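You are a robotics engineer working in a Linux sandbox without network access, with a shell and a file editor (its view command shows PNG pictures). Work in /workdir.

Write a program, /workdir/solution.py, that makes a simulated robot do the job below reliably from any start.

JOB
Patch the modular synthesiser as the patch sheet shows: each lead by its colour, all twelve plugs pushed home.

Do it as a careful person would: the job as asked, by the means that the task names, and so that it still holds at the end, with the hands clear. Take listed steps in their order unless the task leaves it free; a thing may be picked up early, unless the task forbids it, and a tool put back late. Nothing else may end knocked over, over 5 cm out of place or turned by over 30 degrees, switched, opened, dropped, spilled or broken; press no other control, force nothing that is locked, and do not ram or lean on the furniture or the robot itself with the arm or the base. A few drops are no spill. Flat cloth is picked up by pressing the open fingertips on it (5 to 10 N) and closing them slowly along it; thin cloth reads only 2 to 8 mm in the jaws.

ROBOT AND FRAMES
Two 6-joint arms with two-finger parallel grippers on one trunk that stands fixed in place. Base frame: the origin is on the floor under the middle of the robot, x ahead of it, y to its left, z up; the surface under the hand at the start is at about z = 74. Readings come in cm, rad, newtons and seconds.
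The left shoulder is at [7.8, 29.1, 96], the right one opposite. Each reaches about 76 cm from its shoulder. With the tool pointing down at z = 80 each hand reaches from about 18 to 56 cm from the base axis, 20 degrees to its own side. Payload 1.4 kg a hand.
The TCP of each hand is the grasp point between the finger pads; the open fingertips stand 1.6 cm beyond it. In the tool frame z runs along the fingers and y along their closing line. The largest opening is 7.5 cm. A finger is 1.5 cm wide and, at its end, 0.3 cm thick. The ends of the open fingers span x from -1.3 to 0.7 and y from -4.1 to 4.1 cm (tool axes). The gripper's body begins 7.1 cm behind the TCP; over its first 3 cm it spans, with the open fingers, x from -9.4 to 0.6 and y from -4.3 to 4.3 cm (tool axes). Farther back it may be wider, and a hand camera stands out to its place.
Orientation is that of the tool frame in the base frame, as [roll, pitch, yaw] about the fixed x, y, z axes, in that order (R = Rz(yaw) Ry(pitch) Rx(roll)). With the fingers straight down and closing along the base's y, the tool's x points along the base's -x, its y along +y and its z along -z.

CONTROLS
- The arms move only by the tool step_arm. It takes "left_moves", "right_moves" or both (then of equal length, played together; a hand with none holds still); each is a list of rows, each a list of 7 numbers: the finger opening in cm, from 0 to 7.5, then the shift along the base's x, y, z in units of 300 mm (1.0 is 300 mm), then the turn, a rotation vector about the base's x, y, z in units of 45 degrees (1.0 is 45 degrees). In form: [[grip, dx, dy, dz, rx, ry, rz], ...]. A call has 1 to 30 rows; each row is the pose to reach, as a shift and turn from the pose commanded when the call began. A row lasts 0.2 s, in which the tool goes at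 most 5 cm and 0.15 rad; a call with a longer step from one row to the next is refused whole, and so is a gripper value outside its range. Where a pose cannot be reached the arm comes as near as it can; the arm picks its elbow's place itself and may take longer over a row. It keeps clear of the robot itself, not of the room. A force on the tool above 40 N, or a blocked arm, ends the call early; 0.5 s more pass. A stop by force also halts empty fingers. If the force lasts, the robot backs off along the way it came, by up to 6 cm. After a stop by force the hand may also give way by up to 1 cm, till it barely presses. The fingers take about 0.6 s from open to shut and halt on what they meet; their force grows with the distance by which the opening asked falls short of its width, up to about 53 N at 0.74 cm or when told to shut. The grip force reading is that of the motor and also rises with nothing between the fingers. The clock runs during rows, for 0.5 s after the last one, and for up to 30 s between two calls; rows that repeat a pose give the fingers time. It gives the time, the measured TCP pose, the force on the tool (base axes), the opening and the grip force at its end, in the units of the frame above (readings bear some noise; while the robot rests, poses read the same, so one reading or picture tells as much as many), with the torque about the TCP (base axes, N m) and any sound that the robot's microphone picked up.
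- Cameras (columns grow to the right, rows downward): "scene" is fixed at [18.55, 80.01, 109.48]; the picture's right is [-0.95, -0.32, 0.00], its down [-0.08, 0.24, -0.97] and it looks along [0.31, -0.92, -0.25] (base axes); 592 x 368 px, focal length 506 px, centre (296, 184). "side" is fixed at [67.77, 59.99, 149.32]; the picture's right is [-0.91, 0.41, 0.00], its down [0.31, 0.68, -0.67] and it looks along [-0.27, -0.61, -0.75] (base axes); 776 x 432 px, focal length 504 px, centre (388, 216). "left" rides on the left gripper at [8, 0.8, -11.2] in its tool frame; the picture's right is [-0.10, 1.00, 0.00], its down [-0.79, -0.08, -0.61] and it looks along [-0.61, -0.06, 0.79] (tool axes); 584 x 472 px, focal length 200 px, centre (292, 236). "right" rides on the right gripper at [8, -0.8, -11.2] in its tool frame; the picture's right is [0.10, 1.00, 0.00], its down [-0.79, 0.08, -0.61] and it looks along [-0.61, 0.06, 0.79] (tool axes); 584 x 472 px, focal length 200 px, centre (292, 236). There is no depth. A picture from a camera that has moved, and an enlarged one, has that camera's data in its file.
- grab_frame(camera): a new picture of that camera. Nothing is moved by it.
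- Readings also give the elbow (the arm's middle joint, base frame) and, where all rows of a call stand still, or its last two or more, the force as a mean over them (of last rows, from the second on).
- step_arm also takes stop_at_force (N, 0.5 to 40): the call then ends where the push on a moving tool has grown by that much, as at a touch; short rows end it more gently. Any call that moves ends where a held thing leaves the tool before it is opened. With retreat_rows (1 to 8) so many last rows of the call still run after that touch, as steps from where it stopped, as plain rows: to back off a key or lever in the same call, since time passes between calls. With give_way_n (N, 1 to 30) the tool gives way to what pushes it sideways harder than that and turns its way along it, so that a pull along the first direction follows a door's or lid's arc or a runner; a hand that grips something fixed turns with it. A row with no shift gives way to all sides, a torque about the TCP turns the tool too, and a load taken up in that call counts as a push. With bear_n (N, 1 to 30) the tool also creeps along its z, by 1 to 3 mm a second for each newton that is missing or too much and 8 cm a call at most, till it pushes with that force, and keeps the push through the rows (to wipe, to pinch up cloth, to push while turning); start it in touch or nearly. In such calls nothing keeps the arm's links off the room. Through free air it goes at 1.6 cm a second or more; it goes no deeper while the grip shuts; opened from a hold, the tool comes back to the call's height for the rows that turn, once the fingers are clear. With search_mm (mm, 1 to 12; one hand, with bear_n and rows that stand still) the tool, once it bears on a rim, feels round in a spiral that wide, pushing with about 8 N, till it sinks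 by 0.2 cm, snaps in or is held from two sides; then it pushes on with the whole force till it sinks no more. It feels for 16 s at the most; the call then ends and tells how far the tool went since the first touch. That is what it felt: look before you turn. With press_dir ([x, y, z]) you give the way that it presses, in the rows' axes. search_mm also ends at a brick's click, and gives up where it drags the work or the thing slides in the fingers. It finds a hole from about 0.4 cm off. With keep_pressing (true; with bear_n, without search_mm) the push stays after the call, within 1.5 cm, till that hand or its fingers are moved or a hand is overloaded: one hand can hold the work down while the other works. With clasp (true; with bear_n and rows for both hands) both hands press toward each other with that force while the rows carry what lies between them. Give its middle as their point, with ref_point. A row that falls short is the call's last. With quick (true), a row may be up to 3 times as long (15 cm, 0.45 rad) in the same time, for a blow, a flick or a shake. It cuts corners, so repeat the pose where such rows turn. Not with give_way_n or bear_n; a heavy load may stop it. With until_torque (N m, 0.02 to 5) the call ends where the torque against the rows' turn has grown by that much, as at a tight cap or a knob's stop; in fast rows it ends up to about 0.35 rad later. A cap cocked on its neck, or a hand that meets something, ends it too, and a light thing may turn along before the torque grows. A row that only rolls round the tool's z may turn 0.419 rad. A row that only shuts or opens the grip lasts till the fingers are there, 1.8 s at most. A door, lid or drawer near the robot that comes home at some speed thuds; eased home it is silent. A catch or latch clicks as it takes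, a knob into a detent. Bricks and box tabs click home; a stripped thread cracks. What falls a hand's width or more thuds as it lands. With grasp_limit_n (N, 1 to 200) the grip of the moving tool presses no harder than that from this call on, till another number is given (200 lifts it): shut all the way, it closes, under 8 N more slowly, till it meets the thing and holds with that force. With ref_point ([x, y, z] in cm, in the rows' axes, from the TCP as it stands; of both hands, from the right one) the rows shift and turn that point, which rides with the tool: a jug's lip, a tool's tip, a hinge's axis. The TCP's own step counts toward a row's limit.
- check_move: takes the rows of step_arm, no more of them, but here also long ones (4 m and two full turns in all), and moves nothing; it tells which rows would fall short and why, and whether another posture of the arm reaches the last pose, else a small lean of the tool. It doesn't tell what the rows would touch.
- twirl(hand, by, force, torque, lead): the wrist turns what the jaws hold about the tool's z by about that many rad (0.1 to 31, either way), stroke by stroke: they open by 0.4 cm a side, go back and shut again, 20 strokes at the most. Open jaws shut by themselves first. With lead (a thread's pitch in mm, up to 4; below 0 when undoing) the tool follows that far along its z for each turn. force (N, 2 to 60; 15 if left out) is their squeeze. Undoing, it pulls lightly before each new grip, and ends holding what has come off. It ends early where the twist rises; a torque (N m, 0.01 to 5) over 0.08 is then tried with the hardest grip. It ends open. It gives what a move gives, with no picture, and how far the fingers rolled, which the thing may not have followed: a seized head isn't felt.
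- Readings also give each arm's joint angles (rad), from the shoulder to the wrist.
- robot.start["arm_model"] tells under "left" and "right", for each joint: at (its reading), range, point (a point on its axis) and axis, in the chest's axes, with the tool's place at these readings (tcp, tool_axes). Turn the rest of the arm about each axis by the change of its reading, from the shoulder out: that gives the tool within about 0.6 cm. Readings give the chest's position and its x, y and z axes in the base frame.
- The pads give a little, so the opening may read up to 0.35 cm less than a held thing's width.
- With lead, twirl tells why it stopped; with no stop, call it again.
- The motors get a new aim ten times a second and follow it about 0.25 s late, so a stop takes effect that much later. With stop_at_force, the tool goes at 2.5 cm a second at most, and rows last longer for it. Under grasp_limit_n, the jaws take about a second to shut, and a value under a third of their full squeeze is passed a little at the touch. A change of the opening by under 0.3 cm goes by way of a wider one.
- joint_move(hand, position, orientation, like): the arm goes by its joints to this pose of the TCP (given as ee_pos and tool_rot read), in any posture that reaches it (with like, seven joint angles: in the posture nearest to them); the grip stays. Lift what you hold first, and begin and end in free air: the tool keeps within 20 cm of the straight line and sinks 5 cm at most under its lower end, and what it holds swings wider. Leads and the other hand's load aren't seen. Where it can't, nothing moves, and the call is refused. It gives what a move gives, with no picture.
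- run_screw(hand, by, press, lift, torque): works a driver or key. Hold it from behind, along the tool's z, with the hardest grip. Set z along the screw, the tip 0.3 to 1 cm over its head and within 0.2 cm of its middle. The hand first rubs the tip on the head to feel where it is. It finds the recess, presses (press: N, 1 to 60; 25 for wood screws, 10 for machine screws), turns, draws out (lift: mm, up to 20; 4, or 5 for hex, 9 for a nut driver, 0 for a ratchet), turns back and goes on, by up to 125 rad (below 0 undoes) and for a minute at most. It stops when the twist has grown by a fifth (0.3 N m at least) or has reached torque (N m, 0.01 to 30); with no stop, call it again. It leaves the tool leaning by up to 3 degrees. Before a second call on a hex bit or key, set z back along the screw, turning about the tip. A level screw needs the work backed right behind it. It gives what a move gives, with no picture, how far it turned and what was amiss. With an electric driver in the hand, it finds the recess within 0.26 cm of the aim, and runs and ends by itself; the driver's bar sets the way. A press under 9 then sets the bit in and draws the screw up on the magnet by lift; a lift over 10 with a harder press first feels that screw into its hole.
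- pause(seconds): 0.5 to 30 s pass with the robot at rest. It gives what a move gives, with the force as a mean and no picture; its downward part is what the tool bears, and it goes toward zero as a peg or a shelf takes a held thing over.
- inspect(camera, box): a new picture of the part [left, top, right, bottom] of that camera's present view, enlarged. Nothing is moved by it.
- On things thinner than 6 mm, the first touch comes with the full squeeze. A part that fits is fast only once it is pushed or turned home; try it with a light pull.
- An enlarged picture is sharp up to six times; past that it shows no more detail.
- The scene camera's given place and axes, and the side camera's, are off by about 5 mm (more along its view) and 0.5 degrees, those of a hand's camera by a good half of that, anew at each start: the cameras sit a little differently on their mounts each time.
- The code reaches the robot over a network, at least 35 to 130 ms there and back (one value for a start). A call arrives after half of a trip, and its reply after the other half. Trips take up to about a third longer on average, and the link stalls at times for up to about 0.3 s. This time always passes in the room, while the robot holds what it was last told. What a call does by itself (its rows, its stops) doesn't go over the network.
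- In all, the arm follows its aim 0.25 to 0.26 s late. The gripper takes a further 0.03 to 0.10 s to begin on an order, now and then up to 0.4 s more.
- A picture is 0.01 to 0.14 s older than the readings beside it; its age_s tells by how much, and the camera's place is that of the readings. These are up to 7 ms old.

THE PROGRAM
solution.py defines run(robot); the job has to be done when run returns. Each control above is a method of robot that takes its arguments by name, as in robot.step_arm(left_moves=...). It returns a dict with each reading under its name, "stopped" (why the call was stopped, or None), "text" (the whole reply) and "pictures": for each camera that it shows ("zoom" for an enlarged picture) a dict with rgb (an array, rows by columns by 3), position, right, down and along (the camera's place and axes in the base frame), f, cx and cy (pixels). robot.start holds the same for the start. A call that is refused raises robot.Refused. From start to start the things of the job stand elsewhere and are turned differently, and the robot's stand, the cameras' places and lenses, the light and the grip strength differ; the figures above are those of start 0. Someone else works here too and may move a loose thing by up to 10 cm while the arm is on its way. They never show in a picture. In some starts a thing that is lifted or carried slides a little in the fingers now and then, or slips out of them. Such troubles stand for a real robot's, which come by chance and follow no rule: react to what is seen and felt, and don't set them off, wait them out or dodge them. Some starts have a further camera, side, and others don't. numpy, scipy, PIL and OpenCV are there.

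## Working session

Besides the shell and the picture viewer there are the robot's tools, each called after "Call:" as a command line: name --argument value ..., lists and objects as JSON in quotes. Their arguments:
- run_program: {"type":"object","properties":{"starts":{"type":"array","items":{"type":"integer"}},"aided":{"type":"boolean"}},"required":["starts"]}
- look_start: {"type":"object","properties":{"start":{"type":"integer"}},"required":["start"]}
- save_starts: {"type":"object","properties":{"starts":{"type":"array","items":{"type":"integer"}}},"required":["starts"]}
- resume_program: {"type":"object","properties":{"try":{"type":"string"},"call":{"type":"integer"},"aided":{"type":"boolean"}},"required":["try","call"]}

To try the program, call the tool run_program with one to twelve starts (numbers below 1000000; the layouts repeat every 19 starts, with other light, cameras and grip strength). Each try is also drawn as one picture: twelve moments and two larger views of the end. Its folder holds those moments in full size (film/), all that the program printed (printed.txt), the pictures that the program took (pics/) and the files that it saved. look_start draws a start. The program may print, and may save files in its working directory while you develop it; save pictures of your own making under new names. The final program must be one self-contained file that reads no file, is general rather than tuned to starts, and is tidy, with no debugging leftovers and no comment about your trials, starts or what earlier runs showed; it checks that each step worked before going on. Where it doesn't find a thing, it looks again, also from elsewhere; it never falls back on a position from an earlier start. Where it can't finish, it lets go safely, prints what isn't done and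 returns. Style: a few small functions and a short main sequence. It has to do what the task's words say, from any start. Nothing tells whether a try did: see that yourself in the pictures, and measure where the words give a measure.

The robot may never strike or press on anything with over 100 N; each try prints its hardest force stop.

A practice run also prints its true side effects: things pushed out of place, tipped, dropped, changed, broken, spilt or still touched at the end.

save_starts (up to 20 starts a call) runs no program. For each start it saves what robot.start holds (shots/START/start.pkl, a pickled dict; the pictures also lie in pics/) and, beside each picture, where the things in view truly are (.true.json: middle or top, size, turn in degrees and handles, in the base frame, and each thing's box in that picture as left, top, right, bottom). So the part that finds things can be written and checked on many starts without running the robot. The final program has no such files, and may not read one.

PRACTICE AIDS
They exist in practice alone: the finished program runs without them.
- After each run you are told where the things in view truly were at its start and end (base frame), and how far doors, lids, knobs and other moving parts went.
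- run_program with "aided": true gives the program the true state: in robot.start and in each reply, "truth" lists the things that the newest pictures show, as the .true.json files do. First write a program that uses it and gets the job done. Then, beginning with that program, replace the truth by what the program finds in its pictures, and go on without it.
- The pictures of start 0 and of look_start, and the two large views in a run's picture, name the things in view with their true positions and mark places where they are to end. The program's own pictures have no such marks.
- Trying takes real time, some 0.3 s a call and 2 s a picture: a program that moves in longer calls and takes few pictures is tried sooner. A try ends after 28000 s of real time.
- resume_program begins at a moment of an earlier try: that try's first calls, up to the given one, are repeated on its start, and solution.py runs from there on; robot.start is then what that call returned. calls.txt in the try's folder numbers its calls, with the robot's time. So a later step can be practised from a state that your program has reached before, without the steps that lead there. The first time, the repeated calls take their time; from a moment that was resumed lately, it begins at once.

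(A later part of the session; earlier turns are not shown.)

```bash
cd /workdir; ls; ls src dev; wc -l src/*; cat dev/b.sh; cat src/a_geom.py
```

```text
__pycache__
dev
pics
runs
shots
solution.py
src
start0
view
dev:
b.sh
base0.py
cal.pkl
e1.py
e2.py
e3.py
e4.py
e5.py
e6.py
gv.py
kin.py
kin0.py
lib.py
meas.py
mont.py
reach.py
reg.py
sh.py
synths.pkl
t1.py
t10.py
t11.py
t12.py
t13.py
t2.py
t3.py
t4.py
t5.py
t6.py
t7.py
t8.py
t9.py
u.py

src:
a_geom.py
b_pic.py
b_plug.py
c_arm.py
d_plan.py
dev.py
  160 src/a_geom.py
  185 src/b_pic.py
  103 src/b_plug.py
  186 src/c_arm.py
  239 src/d_plan.py
   20 src/dev.py
  893 total
#!/bin/bash
# build an experiment: library + dev helpers + experiment
cd /workdir; cat src/[a-y]_*.py src/dev.py "$@" > solution.py; python3 -m py_compile solution.py
"""Patch the modular synthesiser as its patch sheet shows.

Lengths are in cm. Work is planned in the synth frame: the origin lies on the panel in the middle of the rear row
of jacks, x points to the rear, y to the left and z up.
"""
from dataclasses import dataclass, replace

import cv2
import numpy as np
from scipy.spatial.transform import Rotation

X, Y, Z = np.eye(3)
HANDS = ("left", "right")

# The patch: each lead's hue (degrees), length, and two jacks.
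LEADS = {"orange": (24, 22, "FILTER OUT", "AMP IN"), "green": (136, 24, "LFO SINE", "FILTER CUTOFF"),
         "blue": (223.5, 32, "OSC PULSE", "FILTER IN"), "red": (1.5, 22, "SEQ PITCH", "OSC PITCH"),
         "yellow": (49, 28, "ENV GATE", "SEQ GATE"), "purple": (264, 34, "ENV OUT", "AMP LEVEL")}

# The synthesiser.
MODULES = {"SEQ": ("CLOCK", "PITCH", "GATE"), "OSC": ("PITCH", "PULSE", "SINE"), "ENV": ("GATE", "PEAK", "OUT"),
           "LFO": ("RESET", "RAMP", "SINE"), "FILTER": ("IN", "OUT", "CUTOFF"), "AMP": ("IN", "OUT", "LEVEL")}
JACKS = {f"{module} {name}": np.array([x, 17.5 - 7 * m + y, 0.0])
         for m, (module, names) in enumerate(MODULES.items())
         for name, (x, y) in zip(names, ((0, 1.75), (0, -1.75), (-3.4, 0)))}
DARK_MODULES = (0, 3)
PANEL_FRONT, PANEL_REAR, CASE_END = -5.52, 7.93, 22.2
TABLE = -5.0
TABLE_HEIGHT = 74.0

# A plug's pose has z along the pin and its origin FACE behind the front face. The profile is the radius by z.
FACE, PIN_LENGTH, PLUG_RADIUS = 1.0, 1.4, 0.6
PLUG_PROFILE = ((-2.4, -1.6, -1.2, FACE), (0.27, 0.41, 0.6, 0.6))

# The arms.
SHOULDERS = {"left": np.array([6.0, 30.0, 96.0]), "right": np.array([6.0, -30.0, 96.0])}
SHOULDER_OFFSET, UPPER_ARM, FOREARM, FOREARM_BEND, WRIST_LINK = 2.0, 26.4, 25.225, 0.2402, 7.4
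WRIST_TO_TCP = np.array([4.4, 0.0, 16.63])
FINGERTIP = np.array([0.125, 0.0, 1.6])
JOINT_LOW = np.array([-2.5, -1.5, 0.4, -1.51, -1.35, -2.03])
JOINT_HIGH = np.array([2.5, 2.0, 3.02, 1.51, 1.35, 2.03])
SLACK = np.array([0.005, 0.013, 0.0115, 0.0075, 0.0075, 0.0075])  # rad by which friction keeps each joint behind its aim
STIFFNESS = np.array([8000, 8000, 8000, 1000, 1000, 1000])  # N cm / rad


# ---------------------------------------------------------------- geometry

def norm(v):
    return np.linalg.norm(v, axis=-1)


def unit(v):
    return v / (norm(v)[..., None] + 1e-12)


def dot(a, b):
    return (a * b).sum(-1)


def heading(angle):
    return np.stack([np.cos(angle), np.sin(angle), 0 * angle], -1)


def turn(rotvec):
    return Rotation.from_rotvec(rotvec).as_matrix()


def rotvec(R):
    return Rotation.from_matrix(R).as_rotvec()


@dataclass
class Pose:
    """A position and three axes (the columns of R), or a stack of such."""
    p: np.ndarray
    R: np.ndarray

    def __matmul__(self, other):
        return Pose(self.p + (self.R @ other.p[..., None])[..., 0], self.R @ other.R)

    def __getitem__(self, index):
        return Pose(self.p[index], self.R[index])

    def inverse(self):
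        back = np.swapaxes(self.R, -1, -2)
        return Pose(-(back @ self.p[..., None])[..., 0], back)

    def outer(self, points):
        return points @ np.swapaxes(self.R, -1, -2) + self.p[..., None, :]

    def inner(self, points):
        return (points - self.p[..., None, :]) @ self.R

    def shifted(self, by):
        p = self.p + by
        return Pose(p, np.broadcast_to(self.R, p.shape + (3,)))

    def twisted(self, twist):
        """Turned about its own position by twist[:3], then shifted by twist[3:]."""
        return Pose(self.p + twist[..., 3:], turn(twist[..., :3]) @ self.R)

    def twist_to(self, other):
        return np.concatenate([rotvec(other.R @ np.swapaxes(self.R, -1, -2)), other.p - self.p], -1)


def pointing(p, z):
    """Poses at p with their z along the given directions."""
    p, z = np.broadcast_arrays(p, unit(z))
    x = unit(np.cross(np.where(abs(z[..., 2:]) < 0.95, Z, X), z))
    return Pose(p, np.stack([x, np.cross(z, x), z], -1))


def joint_angles(hand, tool):
    """The joint angles for tool poses in the base frame. Where one is out of reach, the arm comes out straight."""
    x, y, z = np.moveaxis(tool.R, -1, 0)
    wrist = tool.p - tool.R @ WRIST_TO_TCP - SHOULDERS[hand]
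    swing = np.arctan2(wrist[..., 1], wrist[..., 0])
    out, side = heading(swing), heading(swing + np.pi / 2)
    pitch = np.arctan2(dot(z, out), z[..., 2]) % (2 * np.pi)
    hinge = np.sin(pitch)[..., None] * Z - np.cos(pitch)[..., None] * out
    r = norm(wrist[..., :2]) - SHOULDER_OFFSET - WRIST_LINK * np.sin(pitch)
    h = wrist[..., 2] - WRIST_LINK * np.cos(pitch)
    bend = np.arccos(np.clip((r * r + h * h - UPPER_ARM ** 2 - FOREARM ** 2) / (2 * UPPER_ARM * FOREARM), -1, 1))
    lift = np.arctan2(r, h) - np.arctan2(FOREARM * np.sin(bend), UPPER_ARM + FOREARM * np.cos(bend))
    return np.stack([swing, lift, bend + FOREARM_BEND, pitch - lift - bend - FOREARM_BEND,
                     np.arcsin(np.clip(dot(z, side), -1, 1)), np.arctan2(dot(y, hinge), -dot(x, hinge))], -1)


def joint_margin(q):
    return np.minimum(q - JOINT_LOW, JOINT_HIGH - q).min(-1)


def arm_chain(hand, q):
    """For joint angles: a point on each joint's axis, each axis, and the tool's pose, in the base frame."""
    swing, lift, elbow, nod, yaw, roll = np.moveaxis(q[..., None], -2, 0)
    out, side = heading(swing[..., 0]), heading(swing[..., 0] + np.pi / 2)

    def link(pitch):
        return np.sin(pitch) * out + np.cos(pitch) * Z

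    pitch = lift + elbow + nod
    steps = [SHOULDERS[hand] + 0 * out, SHOULDER_OFFSET * out, UPPER_ARM * link(lift),
             FOREARM * link(lift + elbow - FOREARM_BEND), WRIST_LINK * link(pitch), 0 * out]
    points = np.cumsum(np.stack(steps, -2), -2)
    hinge = link(pitch - np.pi / 2)
    z = np.cos(yaw) * link(pitch) + np.sin(yaw) * side
    x = np.sin(roll) * np.cross(hinge, z) - np.cos(roll) * hinge
    R = np.stack([x, np.cross(z, x), z], -1)
    axes = np.stack([Z + 0 * out, side, side, side, hinge, z], -2)
    return points, axes, Pose(points[..., -1, :] + R @ WRIST_TO_TCP, R)


def box_distance(points, low, high):
    beyond = np.maximum(np.float32(low) - points, points - np.float32(high))
    return norm(np.maximum(beyond, 0)) + np.minimum(beyond.max(-1), 0)


def grid(*axes):
    """Every combination of the values, one a row."""
    return np.stack(np.meshgrid(*axes, indexing="ij"), -1).reshape(-1, len(axes)).astype(float)
```

```bash
cd /workdir; cat src/b_pic.py; cat src/b_plug.py
```

```text
# ---------------------------------------------------------------- pictures

@dataclass
class Picture:
    rgb: np.ndarray
    pose: Pose
    f: float
    centre: np.ndarray
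    white: np.ndarray = 120.0

    @staticmethod
    def of(data):
        axes = Rotation.from_matrix(np.stack([data["right"], data["down"], data["along"]], 1)).as_matrix()
        return Picture(np.asarray(data["rgb"]), Pose(np.array(data["position"], float), axes), data["f"],
                       np.array([data["cx"], data["cy"]]))

    @property
    def size(self):
        return np.array(self.rgb.shape[1::-1])

    def pixels(self, points, pose=None):
        seen = (pose or self.pose).inner(points)
        return np.where(seen[..., 2:] > 1, self.centre + self.f * seen[..., :2] / np.maximum(seen[..., 2:], 1), -1e4)

    def rays(self, pixels):
        """The ways from the camera through pixels, each 1 cm deep."""
        return np.concatenate([(pixels - self.centre) / self.f, 1 + 0 * pixels[..., :1]], -1) @ self.pose.R.T

    def scale(self, point):
        """Pixels per cm at a point."""
        return self.f / dot(point - self.pose.p, self.pose.R[:, 2])

    def shows(self, pixels, border=0):
        return ((pixels > border) & (pixels < self.size - border)).all(-1)

    def normals(self, points, tangents, outward):
        """The picture's unit normals to edges that run along `tangents`, on the side of `outward`."""
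        here = self.pixels(points)
        normal = unit((self.pixels(points + 0.01 * tangents) - here)[:, ::-1] * [1, -1])
        return normal * np.sign(dot(self.pixels(points + 0.01 * outward) - here, normal))[:, None]


def sample(image, pixels):
    grid = (pixels.reshape(-1, pixels.shape[-2], 2) - 0.5).astype(np.float32)
    return cv2.remap(image, grid, None, cv2.INTER_LINEAR).reshape(pixels.shape[:-1] + image.shape[2:])


def blur(image, sigma):
    return cv2.GaussianBlur(image, (0, 0), sigma)


def nearest_rise(image, pixels, normals, reach):
    """Along each normal, the place of the nearest strong rise of the image, and the rise there."""
    steps = np.arange(-reach - 1, reach + 1.1, 0.5)
    profile = sample(image, pixels[:, None] + steps[:, None] * normals[:, None])
    rise, steps = profile[:, 2:] - profile[:, :-2], steps[1:-1]
    best = np.clip(np.argmax(rise * np.exp(-0.22 * (steps / reach) ** 2), 1), 1, len(steps) - 2)
    before, peak, after = (rise[np.arange(len(best)), best + k] for k in (-1, 0, 1))
    is_peak = (peak >= before) & (peak >= after)
    offset = steps[best] + is_peak * 0.25 * (before - after) / np.minimum(before - 2 * peak + after, -1e-6)
    return pixels + offset[:, None] * normals, np.maximum(peak, 0) * is_peak


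def robust_fit(errors, x, prior, weights, tolerance):
    """Minimise errors(x), in pixels, with a Gaussian prior about 0; gives x, its covariance and the errors."""
    for _ in range(4):
        e = errors(x + np.vstack([0 * x, 1e-4 * np.eye(len(x))]))
        slope, e = (e[1:] - e[0]).T / 1e-4, e[0]
        w = 4 * weights / (1 + (e / tolerance) ** 2)
        covariance = np.linalg.inv(slope.T @ (slope * w[:, None]) + np.linalg.inv(prior))
        x = x - covariance @ (slope.T @ (w * e) + np.linalg.solve(prior, x))
    return x, covariance, e


def random_search(score, prior, blurs):
    """The offset with the best score(offsets, blur), sought among ever closer samples of a Gaussian prior."""
    rng, x, spread = np.random.default_rng(0), np.zeros(len(prior)), prior
    for k, sigma in enumerate(blurs):
        samples = rng.multivariate_normal(x, spread, 500 if k else 2000)
        best = samples[np.argsort(-score(samples, sigma))[:25]]
        x = best[:8 if k else 1].mean(0)
        spread = 0.7 * (best - x).T @ (best - x) / len(best) + 0.2 * spread
    return x


# ---------------------------------------------------------------- seeing the panel

def panel_edges():
    """Points on the panel's edges, the direction to the brighter side of each, and its weight (1 for printed circles)."""
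    edges = []

    def circle(x, y, radius, sign, count):
        edges.extend([*(np.array([x, y, 0]) + radius * e), *(sign * e), 1.0]
                     for e in heading(np.arange(count) * 2 * np.pi / count))

    for m in range(len(MODULES)):
        y, sign = 17.5 - 7 * m, -1 if m in DARK_MODULES else 1
        for x, dy in ((0, 1.75), (0, -1.75), (-3.4, 0)):
            circle(x, y + dy, 0.22, 1, 8)
            circle(x, y + dy, 0.53, sign, 12)
        for x, dy in ((7.5, 2.71), (7.5, -2.71), (-5.085, 2.71), (-5.085, -2.71)):
            circle(x, y + dy, 0.225, sign, 6)
        if sign > 0:
            edges.extend([PANEL_FRONT, y + dy, 0, *X, 0.7] for dy in np.arange(-3, 3.1, 0.5))
            edges.extend([PANEL_REAR, y + dy, 0, *-X, 0.2] for dy in np.arange(-3, 3.1, 0.5))
    for y, sign in ((14, -1), (0, 1), (-7, -1), (-21, 1)):
        edges.extend([x, y, 0, *(sign * Y), 0.7] for x in np.arange(-5.2, 7.8, 0.4))
    edges = np.array(edges)
    return edges[:, :3], edges[:, 3:6], edges[:, 6]


def locate_camera(picture, prior):
    """The twist that corrects the picture's pose so that the panel's edges fit, with its covariance; or None."""
    points, brighter, weights = panel_edges()
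    keep = picture.shows(picture.pixels(points), 4)
    if keep.sum() < 60:
        return None
    points, brighter, weights = points[keep], brighter[keep], weights[keep]
    normals = picture.normals(points, np.cross(brighter, Z), brighter)
    grey = np.log(picture.rgb.astype(np.float32).mean(2) + 25)

    def pixels(twists):
        return picture.pixels(points, picture.pose.twisted(twists))

    def score(twists, sigma):
        slope = np.dstack(np.gradient(blur(grey, sigma))[::-1]) * np.float32(2.5 * sigma)
        return dot(sample(slope / (norm(slope)[..., None] + 0.25), pixels(twists)), normals) @ weights

    doubt = np.median(pixels(np.random.default_rng(0).multivariate_normal(np.zeros(6), prior, 30)).std(0))
    twist = random_search(score, prior, np.geomspace(max(1.5, doubt / 5), 1.2, 9 if doubt > 6 else 4))
    smooth = blur(grey, 0.8)
    for reach in (5, 3, 2, 2):
        found, rise = nearest_rise(smooth, pixels(twist), normals, reach)
        usable = (rise > 0.03) & picture.shows(found, 4)
        twist, covariance, errors = robust_fit(lambda t: dot(pixels(t) - found, normals), twist, 4 * prior,
                                               usable * weights * np.minimum(rise / 0.1, 1), reach / 4)
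    fitting = usable & (abs(errors) < 0.8)
    circles = weights == 1
    note('panel', int(fitting[circles].sum()), int(circles.sum()), int(fitting[~circles].sum()), int((~circles).sum()), 'doubt %.1f' % doubt, np.degrees(twist[:3]), twist[3:])  # DEV
    if fitting[circles].sum() < max(30, 0.25 * circles.sum()):
        return None
    return twist, covariance



def flat_pose(x, y, yaw):
    return Pose(np.stack([x, y, 0 * x + TABLE_HEIGHT - TABLE], -1), turn(np.multiply.outer(yaw, Z)))


def likely_synth_poses(picture):
    """The poses in the base frame at which the picture best matches the modules' pattern of dark and light."""
    points = grid([-5, -2, 1.5, 7.3], np.arange(-20.1, 21, 1.75), [0])
    pattern = np.where(np.isin((21 - points[:, 1]) // 7, DARK_MODULES), -1.0, 1.0)
    pattern = unit(pattern - pattern.mean())
    grey = blur(np.log(picture.rgb.astype(np.float32).mean(2) + 25), 1.0)

    def match(places):
        seen = sample(grey, picture.pixels(flat_pose(*places.T).outer(points)))
        seen -= seen.mean(1, keepdims=True)
        return seen @ pattern / (norm(seen) + 1)

    places = grid(np.arange(25, 80, 2), np.arange(-60, 60, 2), np.arange(-1.6, 1.6, 0.08))
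    scores = np.concatenate([match(part) for part in np.array_split(places, 20)])
    for _ in range(3):
        rough = places[np.argmax(scores)]
        scores[norm((places - rough) / [6, 6, 0.3]) < 1] = -1
        yield flat_pose(*rough + random_search(lambda by, _: match(rough + by), np.diag([1, 1, 0.04]) ** 2, range(4)))


def placement_doubt(picture):
    """The covariance of a picture's twist while the synth's pose is known only roughly."""
    lever = np.eye(6)
    lever[3:, :3] = np.cross(np.eye(3), picture.pose.p).T
    return lever @ np.diag([0.008, 0.008, 0.02, 0.6, 0.8, 0.6]) ** 2 @ lever.T


def table_colour(picture):
    """The colour in which the picture shows the grey table before the synth, or None."""
    pixels = picture.pixels(grid(np.arange(-21, -8), np.arange(-24, 24), [TABLE]))
    pixels = pixels[picture.shows(pixels, 2)]
    if len(pixels) < 150:
        return None
    colours = sample(picture.rgb, pixels)
    return np.median(colours[colours.min(1) >= np.median(colours.min(1))], 0)


# ---------------------------------------------------------------- seeing plugs

def colour_maps(picture, colour):
    """How surely each pixel has a lead's colour (0 to 1), and how strongly it is tinted that way."""
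    hue = LEADS[colour][0]
    rgb = blur(picture.rgb.astype(np.float32), 0.7) / np.float32(picture.white)
    hsv = cv2.cvtColor(rgb, cv2.COLOR_RGB2HSV)
    off = abs((hsv[..., 0] - hue + 180) % 360 - 180)
    width, pale = (11, 0.36) if hue < 60 else (22, 0.22)
    sure = np.clip((width - off) / 4 + 0.5, 0, 1) * np.clip((hsv[..., 1] * hsv[..., 2] / (hsv[..., 2] + 0.12) - pale) * 8 + 0.5, 0, 1)
    return sure, rgb @ np.cos(np.radians(hue - np.float32([0, 120, 240])))


def plug_outline(plug, eye):
    """Points on plugs' outlines as seen from `eye` (the first six on the front face), and the outward way at each."""
    pin, view = plug.R[..., None, :, 2], unit(plug.p - eye)[..., None, :]
    slant, across = dot(pin, view)[..., None], unit(np.cross(pin, view))
    away, ahead = np.cross(across, pin) * np.sign(slant), unit(pin - slant * view)
    sine = np.outer([0.42, 0.6, 0.78], [1, -1]).reshape(-1, 1)
    cosine = np.sqrt(1 - sine ** 2)
    face = FACE * pin + PLUG_RADIUS * (sine * across - cosine * away)
    face_out = unit(sine * abs(slant) * across + cosine * ahead)
    z = np.repeat([0.8, 0.6, 0.4, 0.15, -0.1, -0.4, -0.7, -1.0, -1.4, -1.75, -2.0, -2.25], 2)[:, None]
    radius = np.interp(z, *PLUG_PROFILE)
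    taper = (radius - np.interp(z - 0.01, *PLUG_PROFILE)) / 0.01
    cosine = np.minimum(taper * abs(slant) / np.sqrt(1.0001 - slant ** 2), 0.9)
    radial = np.resize([1, -1], z.shape) * np.sqrt(1 - cosine ** 2) * across + cosine * away
    return (plug.p[..., None, :] + np.concatenate([face, z * pin + radius * radial], -2),
            np.concatenate([face_out, unit(radial - taper * pin)], -2))


def outline_contrast(picture, image, plugs, gap):
    """How much brighter the image is `gap` inside the plugs' outlines than outside, at each point of them."""
    points, outward = plug_outline(plugs, picture.pose.p)
    return sample(image, picture.pixels(points - gap * outward)) - sample(image, picture.pixels(points + gap * outward))


def guess_plugs(picture, colour):
    """Rough poses of what may be plugs: places where the colour is as thick as a plug, the likeliest first."""
    sure = colour_maps(picture, colour)[0]
    solid = cv2.morphologyEx(np.uint8(sure > 0.5), cv2.MORPH_CLOSE, np.ones((3, 3), np.uint8))
    thickness = blur(cv2.distanceTransform(solid, cv2.DIST_L2, 5), 1.0)
    rows, columns = np.nonzero((thickness > 1.3) & (thickness >= cv2.dilate(thickness, np.ones((9, 9), np.uint8))))
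    rays = picture.rays(np.stack([columns, rows], 1) + 0.5)
    soft, found = blur(sure, 1.0), []
    for ray, half_width in zip(rays, thickness[rows, columns]):
        on_table = (TABLE + PLUG_RADIUS - picture.pose.p[2]) / min(ray[2], -1e-3)
        depths = on_table * np.array([1, 0.9, 0.8, 0.7, 0.6])
        places = picture.pose.p + depths[:, None] * ray
        places = places[in_work_area(places) & (abs(np.log(PLUG_RADIUS * picture.f / depths / half_width) - 0.25) < 0.55)]
        if len(places):
            pins = unit(heading(np.arange(24) * np.pi / 12) - np.array([0, 0.6, 1.6])[:, None, None] * Z).reshape(-1, 3)
            middles = places[:, None, None] + np.array([-0.6, 0, 0.6])[:, None, None] * pins
            plugs = pointing(middles.reshape(-1, 3), np.broadcast_to(pins, middles.shape).reshape(-1, 3))
            contrast = outline_contrast(picture, soft, plugs, 0.25)
            scores = 0.7 * contrast.mean(1) + 0.3 * contrast[:, :6].mean(1)
            found.append((scores.max(), plugs[np.argmax(scores)]))
    guesses = []
    for score, plug in sorted(found, key=lambda item: -item[0]):
        if score > 0.35 and all(norm(picture.pixels(plug.p[None]) - picture.pixels(other.p[None]))[0]
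                                > 2 * picture.scale(plug.p) for other in guesses):
            guesses.append(plug)
            note('guess %s %.2f' % (colour, score), plug.p, plug.R[:, 2])  # DEV
    return guesses


def in_work_area(points):
    return ((points > [-32, -36, TABLE - 1]) & (points < [24, 36, 9])).all(-1)


def fit_plug(picture, colour, guess, prior):
    """Fit a plug's outline near a guess whose twist has the covariance `prior`.

    Gives the pose, its covariance, and which points of the outline fit.
    """
    sure, tint = colour_maps(picture, colour)
    scale, inverse = picture.scale(guess.p), np.linalg.inv(prior)

    def score(twists, sigma):
        contrast = outline_contrast(picture, blur(sure, max(sigma * scale, 0.7)), guess.twisted(twists), 1.3 * sigma)
        return contrast.sum(1) + contrast[:, :6].sum(1) - 0.2 * dot(twists @ inverse, twists)

    def pixels(twists):
        return picture.pixels(plug_outline(guess.twisted(twists), picture.pose.p)[0])

    twist = random_search(score, prior, np.geomspace(0.22, 0.07, 6))
    for reach in (0.1, 0.06, 0.04):
        points, outward = plug_outline(guess.twisted(twist), picture.pose.p)
        inward = unit(picture.pixels(points - 0.01 * outward) - picture.pixels(points))
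        found, rise = nearest_rise(tint, picture.pixels(points), inward, max(2, round(reach * scale)))
        usable = (rise > 0.015) & (sample(sure, found + (2 + 0.1 * scale) * inward) > 0.3) & picture.shows(found, 3)
        twist, covariance, errors = robust_fit(lambda t: dot(pixels(t) - found, inward), twist, prior,
                                               usable * 0.15, max(0.6, reach * scale / 3))
    return guess.twisted(twist), covariance, usable & (abs(errors) < 0.7 + 0.02 * scale)


def spread(angle, shift, depth=0.0, view=Z):
    """A twist's covariance: `angle` and `shift` every way, and `depth` more along `view`."""
    covariance = np.diag([angle] * 3 + [shift] * 3) ** 2
    covariance[3:, 3:] += depth ** 2 * np.outer(unit(view), unit(view))
    return covariance
```

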